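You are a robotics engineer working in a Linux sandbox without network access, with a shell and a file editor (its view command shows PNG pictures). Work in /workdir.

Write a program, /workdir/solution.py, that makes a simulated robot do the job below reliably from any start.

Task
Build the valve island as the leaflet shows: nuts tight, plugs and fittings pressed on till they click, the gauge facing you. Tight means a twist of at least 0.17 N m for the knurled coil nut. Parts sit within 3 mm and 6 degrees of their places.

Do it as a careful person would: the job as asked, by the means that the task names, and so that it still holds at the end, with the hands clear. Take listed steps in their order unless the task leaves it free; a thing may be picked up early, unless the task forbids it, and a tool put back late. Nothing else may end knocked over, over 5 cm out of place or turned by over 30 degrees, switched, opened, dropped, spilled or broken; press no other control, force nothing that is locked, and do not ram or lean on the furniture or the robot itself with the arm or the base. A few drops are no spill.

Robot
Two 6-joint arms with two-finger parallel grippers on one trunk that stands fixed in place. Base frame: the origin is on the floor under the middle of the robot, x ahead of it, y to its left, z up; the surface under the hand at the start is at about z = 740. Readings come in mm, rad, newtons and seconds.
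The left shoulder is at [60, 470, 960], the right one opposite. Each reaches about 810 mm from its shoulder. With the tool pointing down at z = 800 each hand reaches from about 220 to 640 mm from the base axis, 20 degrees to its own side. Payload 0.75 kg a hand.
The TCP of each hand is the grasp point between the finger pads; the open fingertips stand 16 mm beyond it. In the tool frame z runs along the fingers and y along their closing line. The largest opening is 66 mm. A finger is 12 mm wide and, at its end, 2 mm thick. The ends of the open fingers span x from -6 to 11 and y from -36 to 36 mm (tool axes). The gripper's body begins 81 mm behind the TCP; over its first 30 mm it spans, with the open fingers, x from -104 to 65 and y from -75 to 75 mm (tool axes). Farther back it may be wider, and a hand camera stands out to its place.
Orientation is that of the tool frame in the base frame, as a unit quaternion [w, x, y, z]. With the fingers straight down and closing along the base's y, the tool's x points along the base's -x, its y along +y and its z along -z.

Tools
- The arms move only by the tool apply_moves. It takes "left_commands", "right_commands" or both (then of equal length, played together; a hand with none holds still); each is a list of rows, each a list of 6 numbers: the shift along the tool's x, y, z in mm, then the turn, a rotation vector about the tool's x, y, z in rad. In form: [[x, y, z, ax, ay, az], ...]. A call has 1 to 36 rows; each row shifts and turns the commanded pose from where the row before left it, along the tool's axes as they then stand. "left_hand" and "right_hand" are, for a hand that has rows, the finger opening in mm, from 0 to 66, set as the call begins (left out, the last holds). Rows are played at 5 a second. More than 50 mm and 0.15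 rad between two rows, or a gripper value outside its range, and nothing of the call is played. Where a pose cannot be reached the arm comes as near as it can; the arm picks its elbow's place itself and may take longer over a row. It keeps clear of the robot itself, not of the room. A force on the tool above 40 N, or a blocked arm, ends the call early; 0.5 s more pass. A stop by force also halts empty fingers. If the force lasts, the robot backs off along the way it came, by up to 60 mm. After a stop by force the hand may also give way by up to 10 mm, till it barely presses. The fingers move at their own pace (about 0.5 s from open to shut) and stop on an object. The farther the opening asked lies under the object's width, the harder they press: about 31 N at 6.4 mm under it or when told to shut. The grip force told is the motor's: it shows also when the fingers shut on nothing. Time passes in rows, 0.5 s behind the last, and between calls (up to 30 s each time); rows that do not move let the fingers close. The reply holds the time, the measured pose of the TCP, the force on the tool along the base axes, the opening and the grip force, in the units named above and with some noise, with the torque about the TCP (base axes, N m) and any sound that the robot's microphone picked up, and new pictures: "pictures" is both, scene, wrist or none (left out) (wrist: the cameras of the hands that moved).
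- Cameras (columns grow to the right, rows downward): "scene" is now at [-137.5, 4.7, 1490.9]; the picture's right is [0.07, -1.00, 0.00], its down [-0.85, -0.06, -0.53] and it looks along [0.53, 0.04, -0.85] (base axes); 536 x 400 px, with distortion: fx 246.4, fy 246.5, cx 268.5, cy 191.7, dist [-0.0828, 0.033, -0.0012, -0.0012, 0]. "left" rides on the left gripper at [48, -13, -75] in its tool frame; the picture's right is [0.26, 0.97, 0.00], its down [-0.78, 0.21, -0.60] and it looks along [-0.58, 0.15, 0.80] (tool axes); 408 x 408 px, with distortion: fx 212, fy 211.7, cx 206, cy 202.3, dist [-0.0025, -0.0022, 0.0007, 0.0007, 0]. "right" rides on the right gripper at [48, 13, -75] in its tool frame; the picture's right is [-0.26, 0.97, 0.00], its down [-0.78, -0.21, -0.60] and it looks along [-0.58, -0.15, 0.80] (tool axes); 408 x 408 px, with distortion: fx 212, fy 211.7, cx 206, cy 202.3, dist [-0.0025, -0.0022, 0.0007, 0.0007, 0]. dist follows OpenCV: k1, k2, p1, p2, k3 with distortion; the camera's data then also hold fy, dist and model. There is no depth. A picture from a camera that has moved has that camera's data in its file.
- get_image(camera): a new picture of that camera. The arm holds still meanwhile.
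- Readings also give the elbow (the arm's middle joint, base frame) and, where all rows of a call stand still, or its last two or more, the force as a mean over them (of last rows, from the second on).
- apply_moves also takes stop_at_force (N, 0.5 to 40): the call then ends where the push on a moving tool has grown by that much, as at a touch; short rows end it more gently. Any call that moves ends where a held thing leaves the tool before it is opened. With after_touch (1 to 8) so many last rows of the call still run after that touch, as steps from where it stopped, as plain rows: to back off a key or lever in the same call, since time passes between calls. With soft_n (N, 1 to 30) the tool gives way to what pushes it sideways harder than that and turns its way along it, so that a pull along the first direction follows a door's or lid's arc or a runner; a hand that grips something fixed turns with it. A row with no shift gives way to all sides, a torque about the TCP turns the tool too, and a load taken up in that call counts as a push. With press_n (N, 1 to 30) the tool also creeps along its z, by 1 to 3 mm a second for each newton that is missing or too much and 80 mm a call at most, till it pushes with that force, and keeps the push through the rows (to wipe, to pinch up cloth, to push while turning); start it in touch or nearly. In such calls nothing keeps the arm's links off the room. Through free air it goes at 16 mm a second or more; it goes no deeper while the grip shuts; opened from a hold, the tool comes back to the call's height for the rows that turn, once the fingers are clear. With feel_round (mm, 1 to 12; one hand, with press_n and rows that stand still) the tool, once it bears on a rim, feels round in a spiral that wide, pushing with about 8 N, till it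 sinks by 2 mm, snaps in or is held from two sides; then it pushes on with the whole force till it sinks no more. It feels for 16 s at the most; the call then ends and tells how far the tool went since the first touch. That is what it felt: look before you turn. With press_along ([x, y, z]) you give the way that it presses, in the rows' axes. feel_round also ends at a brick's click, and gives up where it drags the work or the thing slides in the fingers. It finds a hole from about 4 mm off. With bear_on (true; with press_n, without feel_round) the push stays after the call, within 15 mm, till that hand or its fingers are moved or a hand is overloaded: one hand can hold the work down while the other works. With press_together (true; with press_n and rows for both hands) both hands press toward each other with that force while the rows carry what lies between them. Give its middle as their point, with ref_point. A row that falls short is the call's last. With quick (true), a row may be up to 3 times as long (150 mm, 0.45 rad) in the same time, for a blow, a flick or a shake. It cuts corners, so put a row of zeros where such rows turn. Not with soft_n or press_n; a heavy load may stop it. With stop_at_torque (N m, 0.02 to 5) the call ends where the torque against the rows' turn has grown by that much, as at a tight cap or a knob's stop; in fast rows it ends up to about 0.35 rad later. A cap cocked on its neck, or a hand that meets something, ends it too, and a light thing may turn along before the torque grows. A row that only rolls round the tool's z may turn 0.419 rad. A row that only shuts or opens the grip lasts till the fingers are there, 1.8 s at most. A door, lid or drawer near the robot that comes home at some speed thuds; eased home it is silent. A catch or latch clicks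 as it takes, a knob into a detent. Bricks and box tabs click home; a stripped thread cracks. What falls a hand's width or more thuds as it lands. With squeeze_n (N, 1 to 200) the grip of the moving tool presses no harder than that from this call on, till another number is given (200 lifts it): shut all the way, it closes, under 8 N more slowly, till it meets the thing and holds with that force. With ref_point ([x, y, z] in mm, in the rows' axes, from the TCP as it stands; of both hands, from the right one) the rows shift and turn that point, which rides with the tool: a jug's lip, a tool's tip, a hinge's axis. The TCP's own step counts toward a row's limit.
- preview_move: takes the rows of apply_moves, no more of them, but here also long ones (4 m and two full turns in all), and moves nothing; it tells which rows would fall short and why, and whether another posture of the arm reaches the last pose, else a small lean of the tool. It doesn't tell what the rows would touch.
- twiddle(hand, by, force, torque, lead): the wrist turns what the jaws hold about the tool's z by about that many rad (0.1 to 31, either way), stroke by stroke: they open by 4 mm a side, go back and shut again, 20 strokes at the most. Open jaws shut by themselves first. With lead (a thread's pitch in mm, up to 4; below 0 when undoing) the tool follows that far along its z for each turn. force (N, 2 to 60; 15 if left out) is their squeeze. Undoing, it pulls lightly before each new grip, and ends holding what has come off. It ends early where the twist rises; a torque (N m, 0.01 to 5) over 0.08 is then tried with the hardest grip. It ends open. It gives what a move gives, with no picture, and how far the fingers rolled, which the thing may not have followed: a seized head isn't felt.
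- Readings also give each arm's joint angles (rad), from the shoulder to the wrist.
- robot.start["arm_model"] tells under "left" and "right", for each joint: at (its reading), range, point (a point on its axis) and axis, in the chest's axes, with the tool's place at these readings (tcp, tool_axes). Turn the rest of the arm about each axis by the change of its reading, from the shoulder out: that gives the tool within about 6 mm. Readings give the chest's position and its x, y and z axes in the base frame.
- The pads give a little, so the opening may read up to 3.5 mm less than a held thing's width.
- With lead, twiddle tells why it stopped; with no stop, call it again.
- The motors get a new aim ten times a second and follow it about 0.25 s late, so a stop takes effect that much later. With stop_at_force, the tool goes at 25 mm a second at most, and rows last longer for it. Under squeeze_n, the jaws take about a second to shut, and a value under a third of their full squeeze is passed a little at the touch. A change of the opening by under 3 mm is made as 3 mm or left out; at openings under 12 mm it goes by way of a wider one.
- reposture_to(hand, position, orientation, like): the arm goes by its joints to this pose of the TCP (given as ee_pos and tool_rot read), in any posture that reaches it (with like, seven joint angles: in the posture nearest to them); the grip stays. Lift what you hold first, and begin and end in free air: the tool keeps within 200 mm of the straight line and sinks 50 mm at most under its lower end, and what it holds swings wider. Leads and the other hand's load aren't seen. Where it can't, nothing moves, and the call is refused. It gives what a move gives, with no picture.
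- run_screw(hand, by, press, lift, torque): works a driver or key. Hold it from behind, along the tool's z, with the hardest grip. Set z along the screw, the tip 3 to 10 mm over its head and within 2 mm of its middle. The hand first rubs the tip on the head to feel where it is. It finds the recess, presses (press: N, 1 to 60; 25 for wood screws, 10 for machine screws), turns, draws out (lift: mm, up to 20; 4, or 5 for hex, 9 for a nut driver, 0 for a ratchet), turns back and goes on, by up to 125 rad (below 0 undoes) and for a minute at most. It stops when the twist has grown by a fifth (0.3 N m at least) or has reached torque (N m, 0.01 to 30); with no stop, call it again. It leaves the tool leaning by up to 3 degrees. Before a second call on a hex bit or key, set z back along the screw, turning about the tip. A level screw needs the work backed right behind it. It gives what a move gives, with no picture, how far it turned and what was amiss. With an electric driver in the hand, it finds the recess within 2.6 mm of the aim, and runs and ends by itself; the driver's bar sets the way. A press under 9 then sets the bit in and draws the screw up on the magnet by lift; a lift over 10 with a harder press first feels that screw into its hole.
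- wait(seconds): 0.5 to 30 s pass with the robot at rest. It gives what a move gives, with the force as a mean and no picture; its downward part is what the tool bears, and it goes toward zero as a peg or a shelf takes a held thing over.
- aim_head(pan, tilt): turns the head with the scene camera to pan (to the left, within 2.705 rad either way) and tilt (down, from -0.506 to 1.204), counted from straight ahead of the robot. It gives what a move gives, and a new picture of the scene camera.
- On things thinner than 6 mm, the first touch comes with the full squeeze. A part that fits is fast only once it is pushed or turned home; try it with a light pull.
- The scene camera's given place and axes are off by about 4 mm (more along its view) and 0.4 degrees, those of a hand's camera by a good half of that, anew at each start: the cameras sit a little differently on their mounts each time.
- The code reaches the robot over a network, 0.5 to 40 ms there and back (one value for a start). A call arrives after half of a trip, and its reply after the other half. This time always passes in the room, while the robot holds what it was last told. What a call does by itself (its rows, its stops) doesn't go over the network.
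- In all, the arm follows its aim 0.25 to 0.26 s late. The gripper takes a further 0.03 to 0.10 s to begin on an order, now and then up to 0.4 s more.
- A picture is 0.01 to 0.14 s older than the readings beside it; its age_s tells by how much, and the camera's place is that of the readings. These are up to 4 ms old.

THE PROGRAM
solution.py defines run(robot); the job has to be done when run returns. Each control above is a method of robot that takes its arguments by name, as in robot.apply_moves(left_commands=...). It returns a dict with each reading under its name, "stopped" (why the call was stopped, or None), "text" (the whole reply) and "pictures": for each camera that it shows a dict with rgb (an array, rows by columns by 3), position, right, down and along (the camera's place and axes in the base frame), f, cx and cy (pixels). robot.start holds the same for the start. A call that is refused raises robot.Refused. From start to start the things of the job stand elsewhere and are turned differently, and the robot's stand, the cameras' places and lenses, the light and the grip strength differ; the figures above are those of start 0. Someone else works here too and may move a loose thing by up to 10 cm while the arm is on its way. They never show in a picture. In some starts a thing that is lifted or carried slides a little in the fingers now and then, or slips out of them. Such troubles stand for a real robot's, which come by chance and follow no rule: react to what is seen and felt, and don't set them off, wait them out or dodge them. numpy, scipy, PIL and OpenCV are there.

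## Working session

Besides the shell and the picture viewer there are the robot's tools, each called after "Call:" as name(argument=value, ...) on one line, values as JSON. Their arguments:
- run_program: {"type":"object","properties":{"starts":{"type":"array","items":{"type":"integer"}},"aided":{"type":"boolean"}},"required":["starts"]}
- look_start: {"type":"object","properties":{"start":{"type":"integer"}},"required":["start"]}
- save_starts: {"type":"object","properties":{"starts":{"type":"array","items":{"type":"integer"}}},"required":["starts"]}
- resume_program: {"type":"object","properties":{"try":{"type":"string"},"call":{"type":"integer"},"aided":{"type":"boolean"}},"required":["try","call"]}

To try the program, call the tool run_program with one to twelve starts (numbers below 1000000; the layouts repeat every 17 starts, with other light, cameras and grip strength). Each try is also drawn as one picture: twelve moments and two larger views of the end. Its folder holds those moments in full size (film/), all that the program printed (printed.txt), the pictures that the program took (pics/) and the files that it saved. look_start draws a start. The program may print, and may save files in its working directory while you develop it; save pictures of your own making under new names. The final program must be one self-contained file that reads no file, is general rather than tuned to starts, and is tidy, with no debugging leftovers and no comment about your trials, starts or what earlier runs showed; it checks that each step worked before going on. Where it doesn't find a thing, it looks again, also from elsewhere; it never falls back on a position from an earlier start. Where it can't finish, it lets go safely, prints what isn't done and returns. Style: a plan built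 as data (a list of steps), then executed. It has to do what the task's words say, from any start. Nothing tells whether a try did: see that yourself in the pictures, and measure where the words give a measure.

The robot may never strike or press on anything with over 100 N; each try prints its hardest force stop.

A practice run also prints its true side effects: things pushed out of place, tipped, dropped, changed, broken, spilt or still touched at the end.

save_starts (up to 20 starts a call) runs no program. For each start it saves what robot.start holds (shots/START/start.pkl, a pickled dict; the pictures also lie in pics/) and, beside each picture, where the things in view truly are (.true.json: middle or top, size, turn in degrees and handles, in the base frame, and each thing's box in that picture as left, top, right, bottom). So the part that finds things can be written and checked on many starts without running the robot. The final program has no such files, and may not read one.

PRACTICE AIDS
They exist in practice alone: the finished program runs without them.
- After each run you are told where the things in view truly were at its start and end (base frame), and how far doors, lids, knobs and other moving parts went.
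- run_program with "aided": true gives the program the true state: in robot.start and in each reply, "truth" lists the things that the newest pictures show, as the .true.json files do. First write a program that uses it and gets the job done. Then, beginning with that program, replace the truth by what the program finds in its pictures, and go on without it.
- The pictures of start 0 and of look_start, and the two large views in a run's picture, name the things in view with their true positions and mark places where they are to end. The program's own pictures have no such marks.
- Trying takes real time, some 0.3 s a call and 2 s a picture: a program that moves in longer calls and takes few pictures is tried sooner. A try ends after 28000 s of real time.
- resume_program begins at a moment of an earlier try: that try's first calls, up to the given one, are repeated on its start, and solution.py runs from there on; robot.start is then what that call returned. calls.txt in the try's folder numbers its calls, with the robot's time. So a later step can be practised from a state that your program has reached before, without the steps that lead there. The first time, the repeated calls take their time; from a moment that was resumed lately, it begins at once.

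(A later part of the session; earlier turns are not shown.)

View /workdir/tmp/a.png

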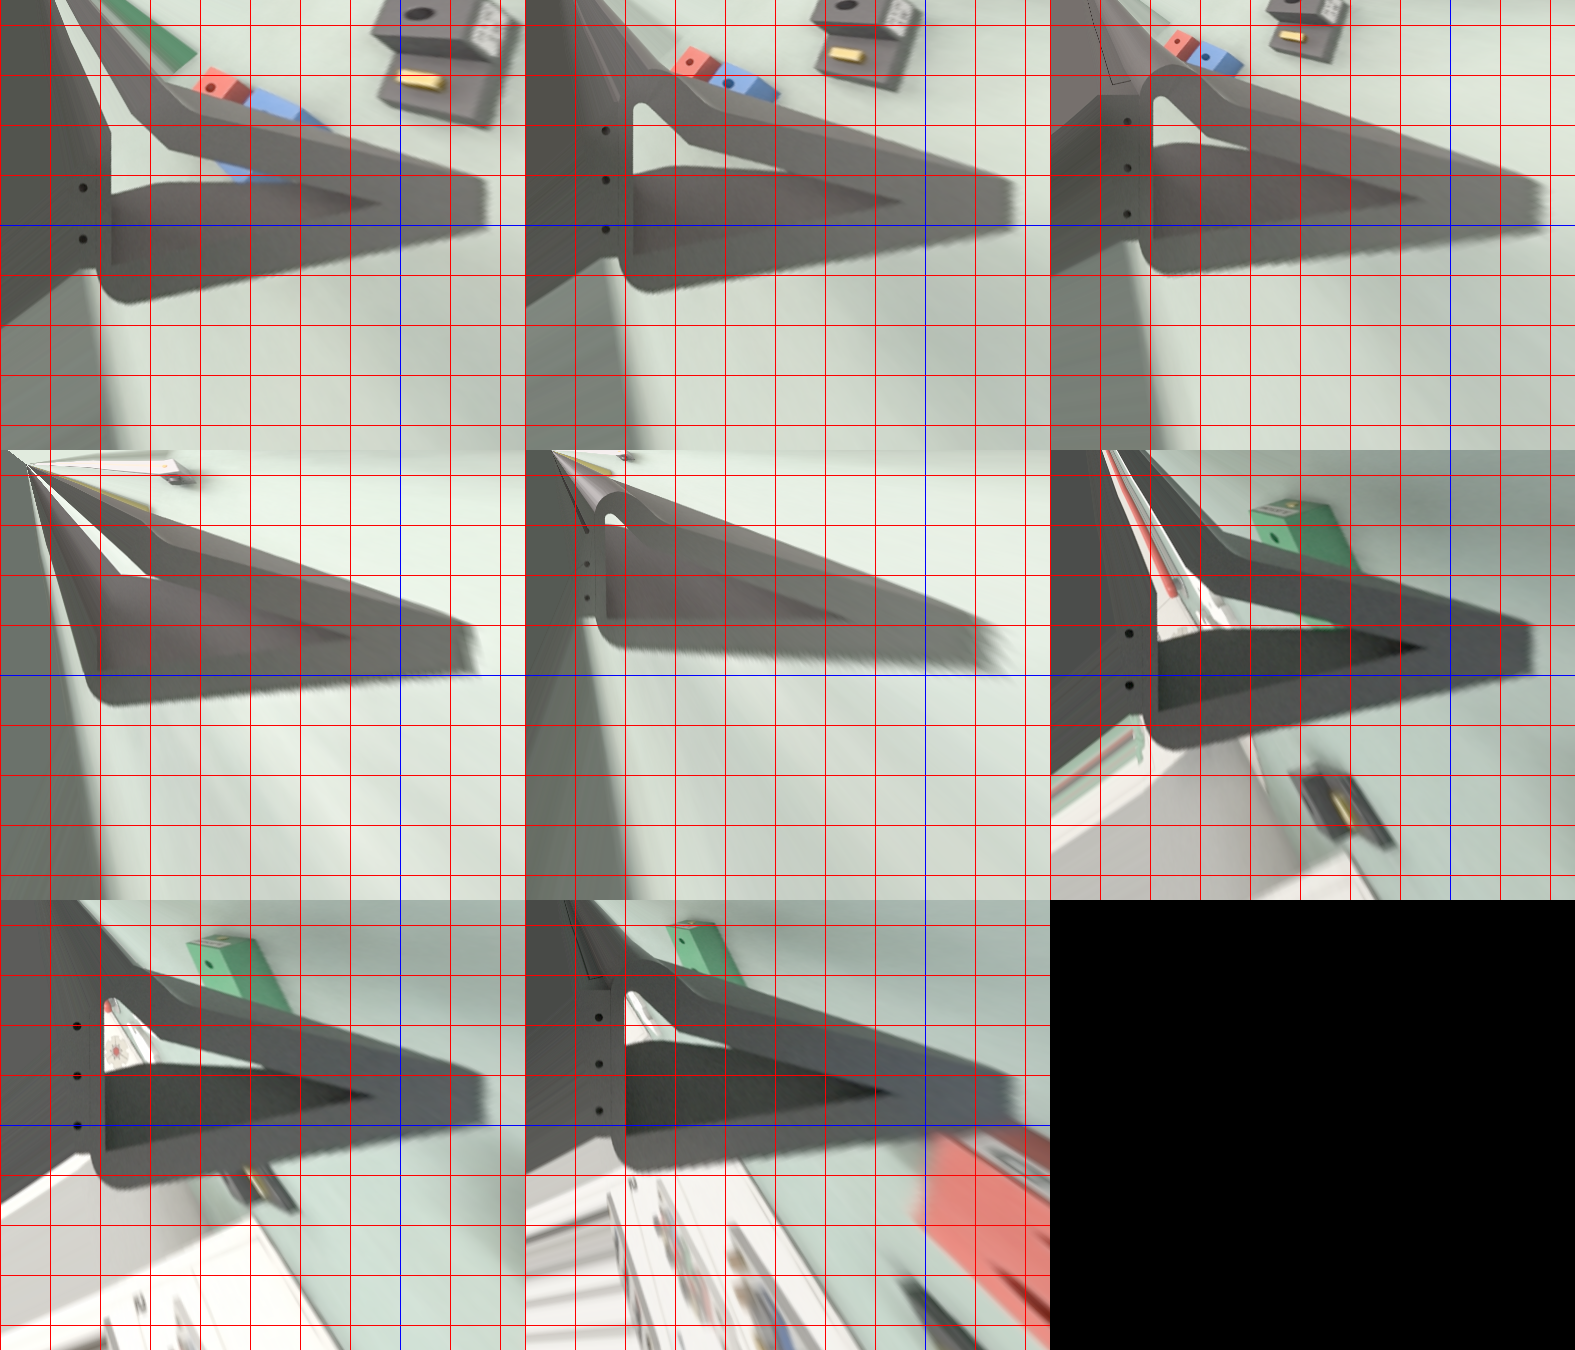

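```bash
cd /workdir && ls -la . dev src runs && cat dev/base.py && cat dev/util.py && cat dev/mont.py
```

```text
.:
total 44
drwxr-xr-x  9 agent agent 4096 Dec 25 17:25 .
drwxr-xr-x 22 root  root  4096 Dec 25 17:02 ..
drwxr-xr-x  2 agent agent 4096 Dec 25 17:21 dev
drwxr-xr-x  2 agent agent 4096 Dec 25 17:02 pics
drwxr-xr-x  7 agent agent 4096 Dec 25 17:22 runs
drwxr-xr-x 19 agent agent 4096 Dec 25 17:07 shots
-rw-r--r--  1 agent agent 5598 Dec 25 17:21 solution.py
drwxr-xr-x  2 agent agent 4096 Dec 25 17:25 src
drwxr-xr-x  3 agent agent 4096 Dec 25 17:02 start0
drwxr-xr-x  2 agent agent 4096 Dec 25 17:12 tmp

dev:
total 40
drwxr-xr-x 2 agent agent 4096 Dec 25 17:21 .
drwxr-xr-x 9 agent agent 4096 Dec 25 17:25 ..
-rw-r--r-- 1 agent agent 3158 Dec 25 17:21 base.py
-rw-r--r-- 1 agent agent 1156 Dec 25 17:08 e1.py
-rw-r--r-- 1 agent agent 1099 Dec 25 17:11 e2.py
-rw-r--r-- 1 agent agent 1710 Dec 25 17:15 e3.py
-rw-r--r-- 1 agent agent 2440 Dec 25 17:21 e4.py
-rw-r--r-- 1 agent agent  632 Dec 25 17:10 kin.py
-rw-r--r-- 1 agent agent  703 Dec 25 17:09 mont.py
-rw-r--r-- 1 agent agent 1828 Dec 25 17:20 util.py

runs:
total 28
drwxr-xr-x 7 agent agent 4096 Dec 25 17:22 .
drwxr-xr-x 9 agent agent 4096 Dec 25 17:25 ..
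drwxr-xr-x 3 agent agent 4096 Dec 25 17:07 002_start1
drwxr-xr-x 4 agent agent 4096 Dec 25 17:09 003_start0
drwxr-xr-x 4 agent agent 4096 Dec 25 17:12 004_start0
drwxr-xr-x 4 agent agent 4096 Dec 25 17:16 005_start0
drwxr-xr-x 4 agent agent 4096 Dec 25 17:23 006_start0

src:
total 28
drwxr-xr-x 2 agent agent 4096 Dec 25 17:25 .
drwxr-xr-x 9 agent agent 4096 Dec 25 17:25 ..
-rw-r--r-- 1 agent agent 6727 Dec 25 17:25 a_geom.py
-rw-r--r-- 1 agent agent 9463 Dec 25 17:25 c_view.py
import numpy as np, pickle, cv2
from scipy.spatial.transform import Rotation as Rot
np.set_printoptions(precision=2,suppress=True,linewidth=200)
def quat(q): return Rot.from_quat([q[1],q[2],q[3],q[0]]).as_matrix()
DOWN=np.diag([-1.,1,-1])
def Rz(a): return Rot.from_rotvec([0,0,np.radians(a)]).as_matrix()
def Ry(a): return Rot.from_rotvec([0,np.radians(a),0]).as_matrix()
def Rx(a): return Rot.from_rotvec([np.radians(a),0,0]).as_matrix()
SH={'left':np.array([60,470,960.]),'right':np.array([60,-470,960.])}
L1=np.hypot(300,59.55);A1=np.arctan2(59.55,300);L2=300.;L3=199.75
def ik(h,p,R):
    w=np.asarray(p)-L3*R[:,2]-SH[h]
    q1=np.arctan2(w[1],w[0]);r=np.hypot(w[0],w[1]);d=np.linalg.norm(w)
    c=(d*d-L1*L1-L2*L2)/(2*L1*L2)
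    if c>1: return None,d
    e=np.arccos(c)
    q2=np.arctan2(r,w[2])-np.arctan2(L2*np.sin(e),L1+L2*np.cos(e))-A1
    q4=e+A1
    M=(Rz(np.degrees(q1))@Ry(np.degrees(q2+q4))).T@R
    q6=np.arccos(M[2,2]);q5=np.arctan2(M[1,2],M[0,2]);q7=np.arctan2(M[2,1],-M[2,0])
    s=1 if h=='right' else -1
    return np.array([s*q1,q2,q4,s*q5,q6,s*q7]),d
def tool(yaw,pitch,roll=0):
    "yaw about z, fingers leaned forward by pitch, rolled about the fingers"
    return Rz(yaw)@Ry(-pitch)@DOWN@Rz(roll)
class Bot:
    def __init__(s,robot):
        s.r=robot; s.last=robot.start; s.log=[('start',{},robot.start)]
    def call(s,name,**k):
        r=getattr(s.r,name)(**k); s.log.append((name,k,r))
        if 'left_ee_pos' in r: s.last=r
        return r
    def pose(s,h): return np.array(s.last[h+'_ee_pos']),quat(s.last[h+'_tool_rot'])
    def rows(s,p0,R0,p1,R1,step=40,turn=0.12,n=None):
        rv=Rot.from_matrix(R0.T@R1).as_rotvec()
        n=n or int(max(1,np.ceil(np.linalg.norm(p1-p0)/step),np.ceil(np.linalg.norm(rv)/turn)))
        out=[];R=R0
        for i in range(n):
            out.append([*(R.T@(p1-p0)/n),*(rv/n)]); R=R@Rot.from_rotvec(rv/n).as_matrix()
        return [[float(x) for x in r] for r in out]
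    def go(s,h,p,R,step=40,still=0,**k):
        p0,R0=s.pose(h); p=np.array(p,float)
        r=s.call('apply_moves',**{h+'_commands':s.rows(p0,R0,p,R,step)+[[0]*6]*still},**k)
        p1,R1=s.pose(h)
        print(len(s.log)-1,h,'go',p,'err',p1-p,np.degrees(Rot.from_matrix(R1@R.T).as_rotvec()),'F',r[h+'_ft_force'],r['stopped'],'t',r['t'])
        return r
    def save(s): pickle.dump(s.log,open('log.pkl','wb'))
def fk(h,q,full=False):
    s=1 if h=='right' else -1
    q=np.degrees(q);o=SH[h]
    R1=Rz(s*q[0]);R2=R1@Ry(q[1]);e=o+R2@[59.55,0,300];R3=R2@Ry(q[2]);w=e+R3@[0,0,L2]
    R4=R3@Rz(s*q[3]);R5=R4@Ry(q[4]);R6=R5@Rz(s*q[5]);p=w+L3*R6[:,2]
    if not full: return p,R6
    ax=np.array([s*R1[:,2],R1[:,1],R2[:,1],s*R3[:,2],R4[:,1],s*R5[:,2]]);pt=np.array([o,o,e,w,w,w])
    return p,R6,np.vstack([np.cross(ax,p-pt).T,ax.T])
def jrows(h,q0,q1):
    for n in range(1,200):
        P=[fk(h,q0+(q1-q0)*i/n) for i in range(n+1)]
        rows=[[*(Ra.T@(pb-pa)),*Rot.from_matrix(Ra.T@Rb).as_rotvec()] for (pa,Ra),(pb,Rb) in zip(P,P[1:])]
        a=np.array(rows)
        if np.abs(q1-q0).max()/n<0.3 and np.linalg.norm(a[:,:3],axis=1).max()<40 and np.linalg.norm(a[:,3:],axis=1).max()<0.14: return a.tolist()
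import cv2,numpy as np,json,pickle
def loadpic(path):
    p=json.load(open(path+'.json'))
    for k in ('position','right','down','along','dist'): p[k]=np.array(p[k],float)
    p['rgb']=cv2.imread(path+'.png')[...,::-1].copy()
    return p
def proj(p,P):
    R=np.array([p['right'],p['down'],p['along']])
    return cv2.projectPoints((np.reshape(P,(-1,3))-p['position'])@R.T,np.zeros(3),np.zeros(3),np.array([[p['f'],0,p['cx']],[0,p['fy'],p['cy']],[0,0,1]]),p['dist'])[0].reshape(-1,2)
def rect(p,x0,x1,y0,y1,z,s):
    ys,xs=np.meshgrid(np.arange(y1,y0,-1/s),np.arange(x1,x0,-1/s))
    uv=proj(p,np.stack([xs,ys,0*xs+z],-1)).reshape(*xs.shape,2).astype('f4')
    im=cv2.remap(p['rgb'][...,::-1],uv[...,0],uv[...,1],cv2.INTER_CUBIC)
    for x in range(int(x0)//10*10,int(x1),10):
        v=int((x1-x)*s);cv2.line(im,(0,v),(6,v),(0,0,255))
        if x%20==0: cv2.putText(im,str(x),(8,v+4),0,0.35,(0,0,255))
    for y in range(int(y0)//10*10,int(y1),10):
        u=int((y1-y)*s);cv2.line(im,(u,0),(u,6),(0,0,255))
        if y%20==0: cv2.putText(im,str(y),(u-10,18),0,0.35,(0,0,255))
    return im
def zoom(p,u0,v0,u1,v1,s):
    im=cv2.resize(p['rgb'][v0:v1,u0:u1,::-1],None,fx=s,fy=s,interpolation=cv2.INTER_CUBIC)
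    for u in range(u0//10*10+10,u1,10):
        x=int((u-u0+.5)*s);cv2.line(im,(x,0),(x,6),(0,0,255))
        if u%20==0: cv2.putText(im,str(u),(x-10,18),0,0.35,(0,0,255))
    for v in range(v0//10*10+10,v1,10):
        y=int((v-v0+.5)*s);cv2.line(im,(0,y),(6,y),(0,0,255))
        if v%20==0: cv2.putText(im,str(v),(8,y+4),0,0.35,(0,0,255))
    return im
def sheet(ims,cols):
    H=max(i.shape[0] for i in ims);W=max(i.shape[1] for i in ims)
    M=np.zeros(((len(ims)+cols-1)//cols*H,cols*W,3),np.uint8)
    for k,i in enumerate(ims): M[k//cols*H:k//cols*H+i.shape[0],k%cols*W:k%cols*W+i.shape[1]]=i
    return M
import sys,cv2,numpy as np
# usage: mont.py out cols scale files...   (wrist pictures are turned upright)
out,cols,sc=sys.argv[1],int(sys.argv[2]),float(sys.argv[3])
ims=[]
for f in sys.argv[4:]:
    im=cv2.imread(f)
    if im is None: continue
    if im.shape[0]==im.shape[1]==408: im=im[::-1,::-1].copy()
    im=cv2.resize(im,None,fx=sc,fy=sc,interpolation=cv2.INTER_CUBIC)
    cv2.putText(im,f.split('/')[-1][:-4],(3,14),0,0.5,(0,0,255),1)
    ims.append(im)
H=max(i.shape[0] for i in ims);W=max(i.shape[1] for i in ims)
rows=(len(ims)+cols-1)//cols
M=np.zeros((rows*H,cols*W,3),np.uint8)
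for k,i in enumerate(ims): M[k//cols*H:k//cols*H+i.shape[0],k%cols*W:k%cols*W+i.shape[1]]=i
cv2.imwrite(out,M)
```

```bash
cd /workdir && cat src/a_geom.py && cat src/c_view.py
```

```text
import cv2
import numpy as np
from scipy.spatial import ConvexHull
from scipy.spatial.transform import Rotation

# ---------------------------------------------------------------- frames

X, Y, Z = np.eye(3)


def unit(v):
    return v / np.maximum(np.linalg.norm(v, axis=-1, keepdims=True), 1e-12)


def rot(vector):
    """Rotation matrix of a rotation vector in radians."""
    return Rotation.from_rotvec(vector).as_matrix()


def rotvec(matrix):
    return Rotation.from_matrix(matrix).as_rotvec()


def frame(position=(0, 0, 0), rotation=None):
    T = np.eye(4)
    T[:3, 3] = position
    if rotation is not None:
        T[:3, :3] = rotation
    return T


def shift(x=0.0, y=0.0, z=0.0):
    return frame((x, y, z))


def turn(axis, degrees):
    return frame(rotation=rot(axis * np.radians(degrees)))


def inv(T):
    return frame(-T[:3, :3].T @ T[:3, 3], T[:3, :3].T)


def apply(T, points):
    return np.asarray(points, float) @ T[:3, :3].T + T[:3, 3]


def twist(T):
    """Shift (mm) and rotation vector (rad) of a frame, as six numbers."""
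    return np.r_[T[:3, 3], rotvec(T[:3, :3])]


def untwist(six):
    return frame(six[:3], rot(six[3:]))


def heading(T):
    """Direction of a frame's x axis seen from above, in degrees."""
    return np.degrees(np.arctan2(T[1, 0], T[0, 0]))


def slant(T):
    """Angle of a frame's z axis from the vertical, in degrees."""
    return np.degrees(np.arccos(np.clip(T[2, 2], -1, 1)))


def wrap(degrees):
    return (degrees + 180) % 360 - 180


# ---------------------------------------------------------------- shapes

class Solid:
    """A convex piece: bounding planes, and points along its sharp edges."""

    def __init__(self, corners, colour, points, tangents, barrel=None):
        planes = ConvexHull(corners).equations
        planes = planes[np.unique(planes.round(4) + 0.0, axis=0, return_index=True)[1]]
        self.normals, self.offsets = planes[:, :3], -planes[:, 3]
        self.centre = (corners.min(0) + corners.max(0)) / 2
        self.radius = np.linalg.norm(corners - self.centre, axis=1).max()
        self.corners, self.colour = corners, np.array(colour, float)
        self.points, self.tangents, self.barrel = points, tangents, barrel

    def outline(self, eye):
        """Edge points and their tangents, with a barrel's contour as seen from the eye."""
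        if self.barrel is None:
            return self.points, self.tangents
        start, end, r0, r1 = self.barrel
        axis = unit(end - start)
        toward = eye - start - axis * ((eye - start) @ axis)
        distance = np.linalg.norm(toward)
        level = r0 + (r1 - r0) * ((eye - start) @ axis) / np.linalg.norm(end - start)
        cos = np.clip(level / max(distance, 1e-6), -1, 1)
        toward = unit(toward)
        sides = [cos * toward + s * np.sqrt(1 - cos * cos) * np.cross(axis, toward) for s in (1, -1)]
        points, tangents = along_lines([(start + r0 * n, end + r1 * n) for n in sides])
        return np.vstack([self.points, points]), np.vstack([self.tangents, tangents])


def along_lines(lines, spacing=1.5):
    points, tangents = [np.zeros((0, 3))], [np.zeros((0, 3))]
    for a, b in lines:
        count = int(np.linalg.norm(b - a) / spacing + 0.37)
        points.append(a + np.outer((np.arange(count) + 0.5) / max(count, 1), b - a))
        tangents.append(np.tile(unit(b - a), (count, 1)))
    return np.vstack(points), np.vstack(tangents)


def box(x0, x1, y0, y1, z0, z1, colour, spacing=1.5):
    corners = np.array([(x, y, z) for x in (x0, x1) for y in (y0, y1) for z in (z0, z1)], float)
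    thin = [bit for bit, size in ((4, x1 - x0), (2, y1 - y0), (1, z1 - z0)) if abs(size) < 0.5]
    lines = [(corners[i], corners[i | bit]) for bit in (1, 2, 4) for i in range(8)
             if not i & bit and all(i & t for t in thin)]
    return Solid(corners, colour, *along_lines(lines, spacing))


def rod(start, end, radius, colour, end_radius=None, rims=(0, 1)):
    start, end = np.array(start, float), np.array(end, float)
    radii = (radius, radius if end_radius is None else end_radius)
    axis = unit(end - start)
    u = unit(np.cross(axis, X if abs(axis[0]) < 0.9 else Y))

    def ring(count):
        angles = np.arange(count) * 2 * np.pi / count
        return np.outer(np.cos(angles), u) + np.outer(np.sin(angles), np.cross(axis, u))

    corners = np.vstack([start + radii[0] * ring(20), end + radii[1] * ring(20)])
    spokes = ring(int(np.clip(radius * 4.2 + 0.37, 12, 60)))
    if np.linalg.norm(end - start) < 0.5:
        rims = (1,)
    points = np.vstack([np.zeros((0, 3))] + [(start, end)[i] + radii[i] * spokes for i in rims])
    return Solid(corners, colour, points, np.tile(np.cross(axis, spokes), (len(rims), 1)), (start, end) + radii)


def post(x, y, z0, z1, radius, colour, **more):
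    return rod((x, y, z0), (x, y, z1), radius, colour, **more)


def lump(corners, colour, lines=()):
    corners = np.array(corners, float)
    return Solid(corners, colour, *along_lines([(corners[i], corners[j]) for i, j in lines]))


def cast(bodies, eye, rays):
    """First hit of unit rays on (shape, pose) bodies: distance, colour and surface normal."""
    depth = np.full(len(rays), np.inf)
    colour, normal = np.full((len(rays), 3), np.nan), np.zeros((len(rays), 3))
    for shape, pose in bodies:
        origin, directions = apply(inv(pose), eye), rays @ pose[:3, :3]
        for solid in shape:
            offset = solid.centre - origin
            ahead = directions @ offset
            near = np.flatnonzero((offset @ offset - ahead ** 2 < solid.radius ** 2) & (ahead > -solid.radius))
            if not len(near):
                continue
            slope = directions[near] @ solid.normals.T
            slope[np.abs(slope) < 1e-9] = 1e-9
            reach = (solid.offsets - solid.normals @ origin) / slope
            entering = np.where(slope < 0, reach, -np.inf)
            enter, leave = entering.max(1), np.where(slope > 0, reach, np.inf).min(1)
            hit = (enter < leave) & (enter > 0) & (enter < depth[near])
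            depth[near[hit]], colour[near[hit]] = enter[hit], solid.colour
            normal[near[hit]] = solid.normals[entering[hit].argmax(1)] @ pose[:3, :3].T
    return depth, colour, normal


def clearance(points, bodies):
    """The least distance (a lower bound; negative inside) from points to (shape, pose) bodies."""
    least = 100.0
    for shape, pose in bodies:
        local = apply(inv(pose), points)
        for solid in shape:
            near = local[((local - solid.centre) ** 2).sum(1) < (solid.radius + max(least, 0)) ** 2]
            if len(near):
                least = min(least, (near @ solid.normals.T - solid.offsets).max(1).min())
    return least


# ---------------------------------------------------------------- fitting models to pictures

MAT = (160, 190, 165)


class View:
    """A picture together with the pose of its camera."""

    def __init__(self, picture, pose=None):
        self.rgb = picture["rgb"].astype(np.float32)
        self.soft = cv2.GaussianBlur(self.rgb, (0, 0), 0.7)
        self.focal = np.array([picture["f"], picture.get("fy", picture["f"])])
        self.centre = np.array([picture["cx"], picture["cy"]])
        self.dist = np.array(picture.get("dist", np.zeros(5)), float)
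        self.pose = self.told_pose(picture) if pose is None else pose

    @staticmethod
    def told_pose(picture):
        axes = np.array([picture["right"], picture["down"], picture["along"]]).T
        return frame(picture["position"], rot(rotvec(axes)))

    def project(self, points):
        local = apply(inv(self.pose), points)
        depth = np.maximum(local[..., 2], 1e-3)
        x, y = np.clip(local[..., 0] / depth, -2, 2), np.clip(local[..., 1] / depth, -2, 2)
        k1, k2, p1, p2, k3 = self.dist
        r2 = x * x + y * y
        gain = 1 + r2 * (k1 + r2 * (k2 + r2 * k3))
        bent = np.stack([x * gain + 2 * p1 * x * y + p2 * (r2 + 2 * x * x),
                         y * gain + p1 * (r2 + 2 * y * y) + 2 * p2 * x * y], -1)
        return bent * self.focal + self.centre

    def rays(self, pixels):
        plain = (np.reshape(pixels, (-1, 1, 2)) - self.centre) / self.focal
        plain = cv2.undistortPoints(plain, np.eye(3), self.dist).reshape(-1, 2)
        return unit(np.c_[plain, np.ones(len(plain))]) @ self.pose[:3, :3].T

    def inside(self, pixels, margin=4):
        height, width = self.rgb.shape[:2]
        return np.all((pixels > margin) & (pixels < (width - 1 - margin, height - 1 - margin)), axis=-1)

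    def sample(self, pixels, image=None):
        pixels = pixels.astype(np.float32)
        return cv2.remap(self.soft if image is None else image, pixels[..., 0], pixels[..., 1],
                         cv2.INTER_LINEAR, borderMode=cv2.BORDER_REPLICATE)

    def across(self, points, tangents):
        """Pixels of edge points, and the unit normals of the edges in the picture."""
        pixels = self.project(points)
        along = unit(self.project(points + 0.1 * tangents) - pixels)
        return pixels, along[..., ::-1] * (1, -1)


def visible_edges(view, shape, pose, others=()):
    """The shape's edge points that show cleanly: points and tangents in its own frame, the step
    of colour expected across each (zero where only shading makes it), and their indices."""
    eye = view.pose[:3, 3]
    outlines = [solid.outline(apply(inv(pose), eye)) for solid in shape]
    points, tangents = (np.vstack(part) for part in zip(*outlines))
    world = apply(pose, points)
    pixels, normals = view.across(world, tangents @ pose[:3, :3].T)
    index = np.flatnonzero(view.inside(pixels) & ((world - eye) @ view.pose[:3, 2] > 5))
    if not len(index):
        return points[:0], tangents[:0], points[:0], index
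    offsets = np.array([-2.2, -0.7, 0.7, 2.2])[:, None, None]
    rays = view.rays(pixels[index] + offsets * normals[index])
    depth, colour, facing = (a.reshape(4, len(index), -1) for a in cast([(shape, pose), *others], eye, rays))
    depth = np.minimum(depth[..., 0], 1e4)
    colour = np.where(np.isnan(colour), MAT, colour)
    facing = np.where((depth >= 1e4)[..., None], Z, facing)
    own = np.linalg.norm(world[index] - eye, axis=1)

    def differ(i, j, limit):
        return (np.abs(colour[i] - colour[j]).max(1) > 1) | ((facing[i] * facing[j]).sum(1) < limit)

    step = np.abs(depth[1] - depth[2]) > 6
    keep = (depth.min(0) > own - 4) & (np.abs(depth[1:3] - own).min(0) < 4)
    keep &= (differ(1, 2, 0.6) | step) & ~differ(0, 1, 0.6) & ~differ(2, 3, 0.6)
    shade = np.log(colour * (0.75 + 0.25 * np.clip(facing[..., 2:], 0, 1)) + 20)
    contrast = shade[2] - shade[1]
    chroma = contrast - contrast.mean(1, keepdims=True)
    sure = np.abs(contrast.mean(1)) > 0.6
    tinted = np.linalg.norm(chroma, axis=1) > 0.25
    expected = np.where(sure[:, None], unit(contrast), np.where(tinted[:, None], unit(chroma), 0))
    index = index[keep]
    return points[index], tangents[index], expected[keep], index


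def edge_response(gradient, level, expected):
    """How well a colour gradient agrees with the expected step, relative to the brightness."""
    signed = (gradient * expected).sum(-1)
    plain = np.sqrt((gradient ** 2).sum(-1))
    return np.where(np.abs(expected).sum(-1) > 0, signed, plain) / (level + 25)


def find_edges(view, pixels, normals, expected, reach):
    """Offset (px) along each normal to the best edge within reach, and that edge's strength."""
    steps = np.arange(-reach - 1.5, reach + 1.6, 0.5)
    line = pixels[:, None] + steps[:, None] * normals[:, None]
    side = (normals[:, ::-1] * (1, -1))[:, None]
    profile = sum(view.sample(line + k * side) for k in (-1, 0, 1)) / 3
    gradient = profile[:, 4:] - profile[:, :-4]
    response = edge_response(gradient, profile.mean((1, 2))[:, None], expected[:, None])
    before, here, after = response[:, :-2], response[:, 1:-1], response[:, 2:]
    steps = steps[3:-3]
    peaks = np.where((here >= before) & (here > after) & (here > 0), here, 0)
    best = (np.sqrt(peaks) * np.exp(-0.5 * (steps / (0.8 * reach)) ** 2)).argmax(1)
    rows = np.arange(len(pixels))
    a, b, c = before[rows, best], here[rows, best], after[rows, best]
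    fine = np.clip(0.5 * (a - c) / np.minimum(a - 2 * b + c, -1e-9), -0.5, 0.5)
    return steps[best] + 0.5 * fine, peaks[rows, best]


class Fit:
    def __init__(self, pose, share=0.0, count=0, spread=None):
        self.pose, self.share, self.count = pose, share, count
        self.spread = np.full(6, np.inf) if spread is None else spread


def fit(view, shape, pose, sigma, others=(), reaches=(6, 4, 3, 2, 2), pivot=None, prior=None):
    """Refine a shape's pose on the picture's edges. sigma is the doubt about the prior pose
    (mm, degrees) along the axes of pivot. The share of edge points that agree rates the result."""
    prior = pose if prior is None else prior
    pivot = prior if pivot is None else pivot
    sigma = np.r_[sigma[:3], np.radians(sigma[3:])]
    state = twist(inv(pivot) @ pose @ inv(prior) @ pivot)

    def placed(six):
        return pivot @ untwist(six) @ inv(pivot) @ prior

    for number, reach in enumerate(reaches):
        pose = placed(state)
        if number % 2 == 0:
            points, tangents, expected, _ = visible_edges(view, shape, pose, others)
        if len(points) < 8:
            return Fit(pose)
        pixels, normals = view.across(apply(pose, points), tangents @ pose[:3, :3].T)
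        offset, strength = find_edges(view, pixels, normals, expected, reach)
        nudges = np.diag([1e-2] * 3 + [1e-4] * 3)
        slopes = np.stack([((view.project(apply(placed(state + d), points)) - pixels) * normals).sum(1) / d.max()
                           for d in nudges], 1)
        trust = np.clip((strength - 0.02) / 0.15, 0, 1)
        change = np.zeros(6)
        for width in np.geomspace(reach, max(0.2 * reach, 0.5), 6):
            weight = trust / (1 + ((offset - slopes @ change) / width) ** 2) ** 2 / (0.6 + 0.2 * reach) ** 2
            information = (slopes.T * weight) @ slopes + np.diag(sigma ** -2.0)
            change = np.linalg.solve(information, (slopes.T * weight) @ offset - state / sigma ** 2)
        state = state + change
    agree = (np.abs(offset - slopes @ change) < 1.0) & (strength > 0.04)
    spread = np.sqrt(np.diag(np.linalg.inv(information)))
    return Fit(placed(state), agree.mean(), int(agree.sum()), np.r_[spread[:3], np.degrees(spread[3:])])


def sweep(view, shape, poses, moves, others=(), blur=1.5, keep=3):
    """Coarse search: every pose, shifted by every move; the best few that lie apart."""
    image = cv2.GaussianBlur(view.rgb, (0, 0), blur)
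    slopes = [cv2.Sobel(image, cv2.CV_32F, *order) * blur / 4 for order in ((1, 0), (0, 1))]
    level = cv2.GaussianBlur(view.rgb.mean(2), (0, 0), 3)
    found = []
    for pose in poses:
        points, tangents, expected, _ = visible_edges(view, shape, pose, others)
        if len(points) < 8:
            continue
        every = slice(None, None, 1 + len(points) // 250)
        world = apply(pose, points[every])
        normals = view.across(world, tangents[every] @ pose[:3, :3].T)[1]
        pixels = view.project(world + moves[:, None])
        du, dv = (view.sample(pixels, s) for s in slopes)
        brightness = view.sample(pixels, level)
        response = edge_response(du * normals[:, :1] + dv * normals[:, 1:], brightness, expected[every])
        stray = edge_response(dv * normals[:, :1] - du * normals[:, 1:], brightness, np.zeros(3))
        score = (np.tanh((response - stray) / 0.2) * view.inside(pixels)).sum(1) / (len(world) + 15)
        for i in np.argsort(-score)[:4 * keep]:
            found.append((score[i], shift(*moves[i]) @ pose))
    best = []
    for _, pose in sorted(found, key=lambda entry: -entry[0]):
        if all(np.linalg.norm(twist(inv(other) @ pose) * [1, 1, 1, 20, 20, 20]) > 5 for other in best):
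            best.append(pose)
            if len(best) == keep:
                break
    return best


def grid(x, y, step, z=0.0):
    axes = [np.arange(-(r // step), r // step + 1) * step for r in (x, y, z)]
    return np.stack(np.meshgrid(*axes), -1).reshape(-1, 3).astype(float)
```

View /workdir/start0/pics/000_scene.png

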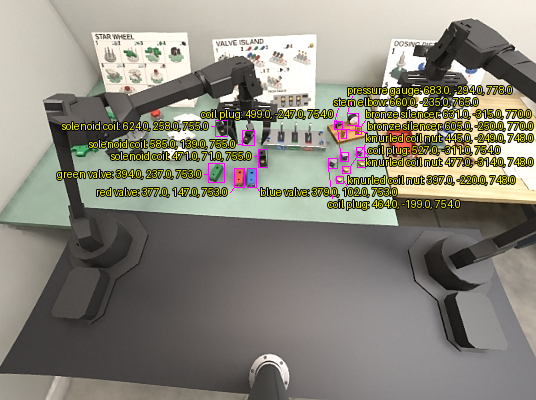

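```bash
cd /workdir && P=runs/006_start0/pics; ls $P | grep png | tr '\n' ' '; python dev/mont.py tmp/m1.png 3 1.5 $P/017_right.png $P/019_right.png $P/023_right.png $P/025_right.png $P/027_right.png $P/030_right.png; python dev/mont.py tmp/m2.png 3 1.5 $P/034_left.png $P/037_left.png $P/039_left.png $P/045_left.png $P/050_left.png $P/052_left.png; cat shots/0/pics/000_scene.true.json | head -c 1500
```

```text
000_left.png 000_right.png 000_scene.png 004_right.png 005_right.png 006_right.png 008_right.png 009_right.png 010_right.png 012_right.png 013_right.png 014_right.png 015_right.png 017_right.png 018_right.png 019_right.png 020_right.png 023_right.png 025_right.png 027_right.png 030_right.png 034_left.png 035_left.png 037_left.png 038_left.png 039_left.png 041_left.png 042_left.png 045_left.png 046_left.png 047_left.png 049_left.png 050_left.png 051_left.png 052_left.png {"time_s": 0.0, "things": [{"name": "blue valve", "centre": [379.0, 102.0, 753.0], "size": [28.0, 64.0, 26.0], "yaw": -88.0, "tilt": 0, "foot_top_z": [740.0, 766.0], "box": [247, 168, 256, 187]}, {"name": "solenoid coil", "centre": [624.0, 258.0, 755.0], "size": [28.0, 61.0, 30.0], "yaw": -58.0, "tilt": 0, "foot_top_z": [740.0, 770.0], "box": [215, 120, 227, 136]}, {"name": "green valve", "centre": [394.0, 237.0, 753.0], "size": [28.0, 64.0, 26.0], "yaw": -106.0, "tilt": 0, "foot_top_z": [740.0, 766.0], "box": [208, 163, 224, 182]}, {"name": "solenoid coil", "centre": [471.0, 71.0, 755.0], "size": [28.0, 61.0, 30.0], "yaw": -78.0, "tilt": 0, "foot_top_z": [740.0, 770.0], "box": [258, 149, 267, 167]}, {"name": "red valve", "centre": [377.0, 147.0, 753.0], "size": [28.0, 64.0, 26.0], "yaw": -90.0, "tilt": 0, "foot_top_z": [740.0, 766.0], "box": [234, 168, 244, 187]}, {"name": "solenoid coil", "centre":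 [585.0, 139.0, 755.0], "size": [28.0, 61.0, 30.0], "yaw": -113.0, "tilt": 0, "foot_top_z": [740.0, 770.0], "box": [242, 130, 254, 145]}, {"name": "knurled coil nut", "centre": [397.0, -220.0, 748.0], "size": [24.0, 23.0, 16.0], "yaw": 121.0, "tilt": 0, "foot_top_z": [740.0, 756.0], "box": [336, 176, 343, 183]}, {"name": "coil plug", "centre": [464.0, -199.0, 754.0], "size": [22.0, 32.0, 28.0], "yaw": -125.0, "tilt": 0, "foot_top_z": [740.0, 768.0], "box": [328, 158, 337, 168]}, {"name": "knurled coil nut", "centre": [477.0, -314.0, 748.0], "size": [24.0, 23.0, 16.0], "yaw": 72.0,
```

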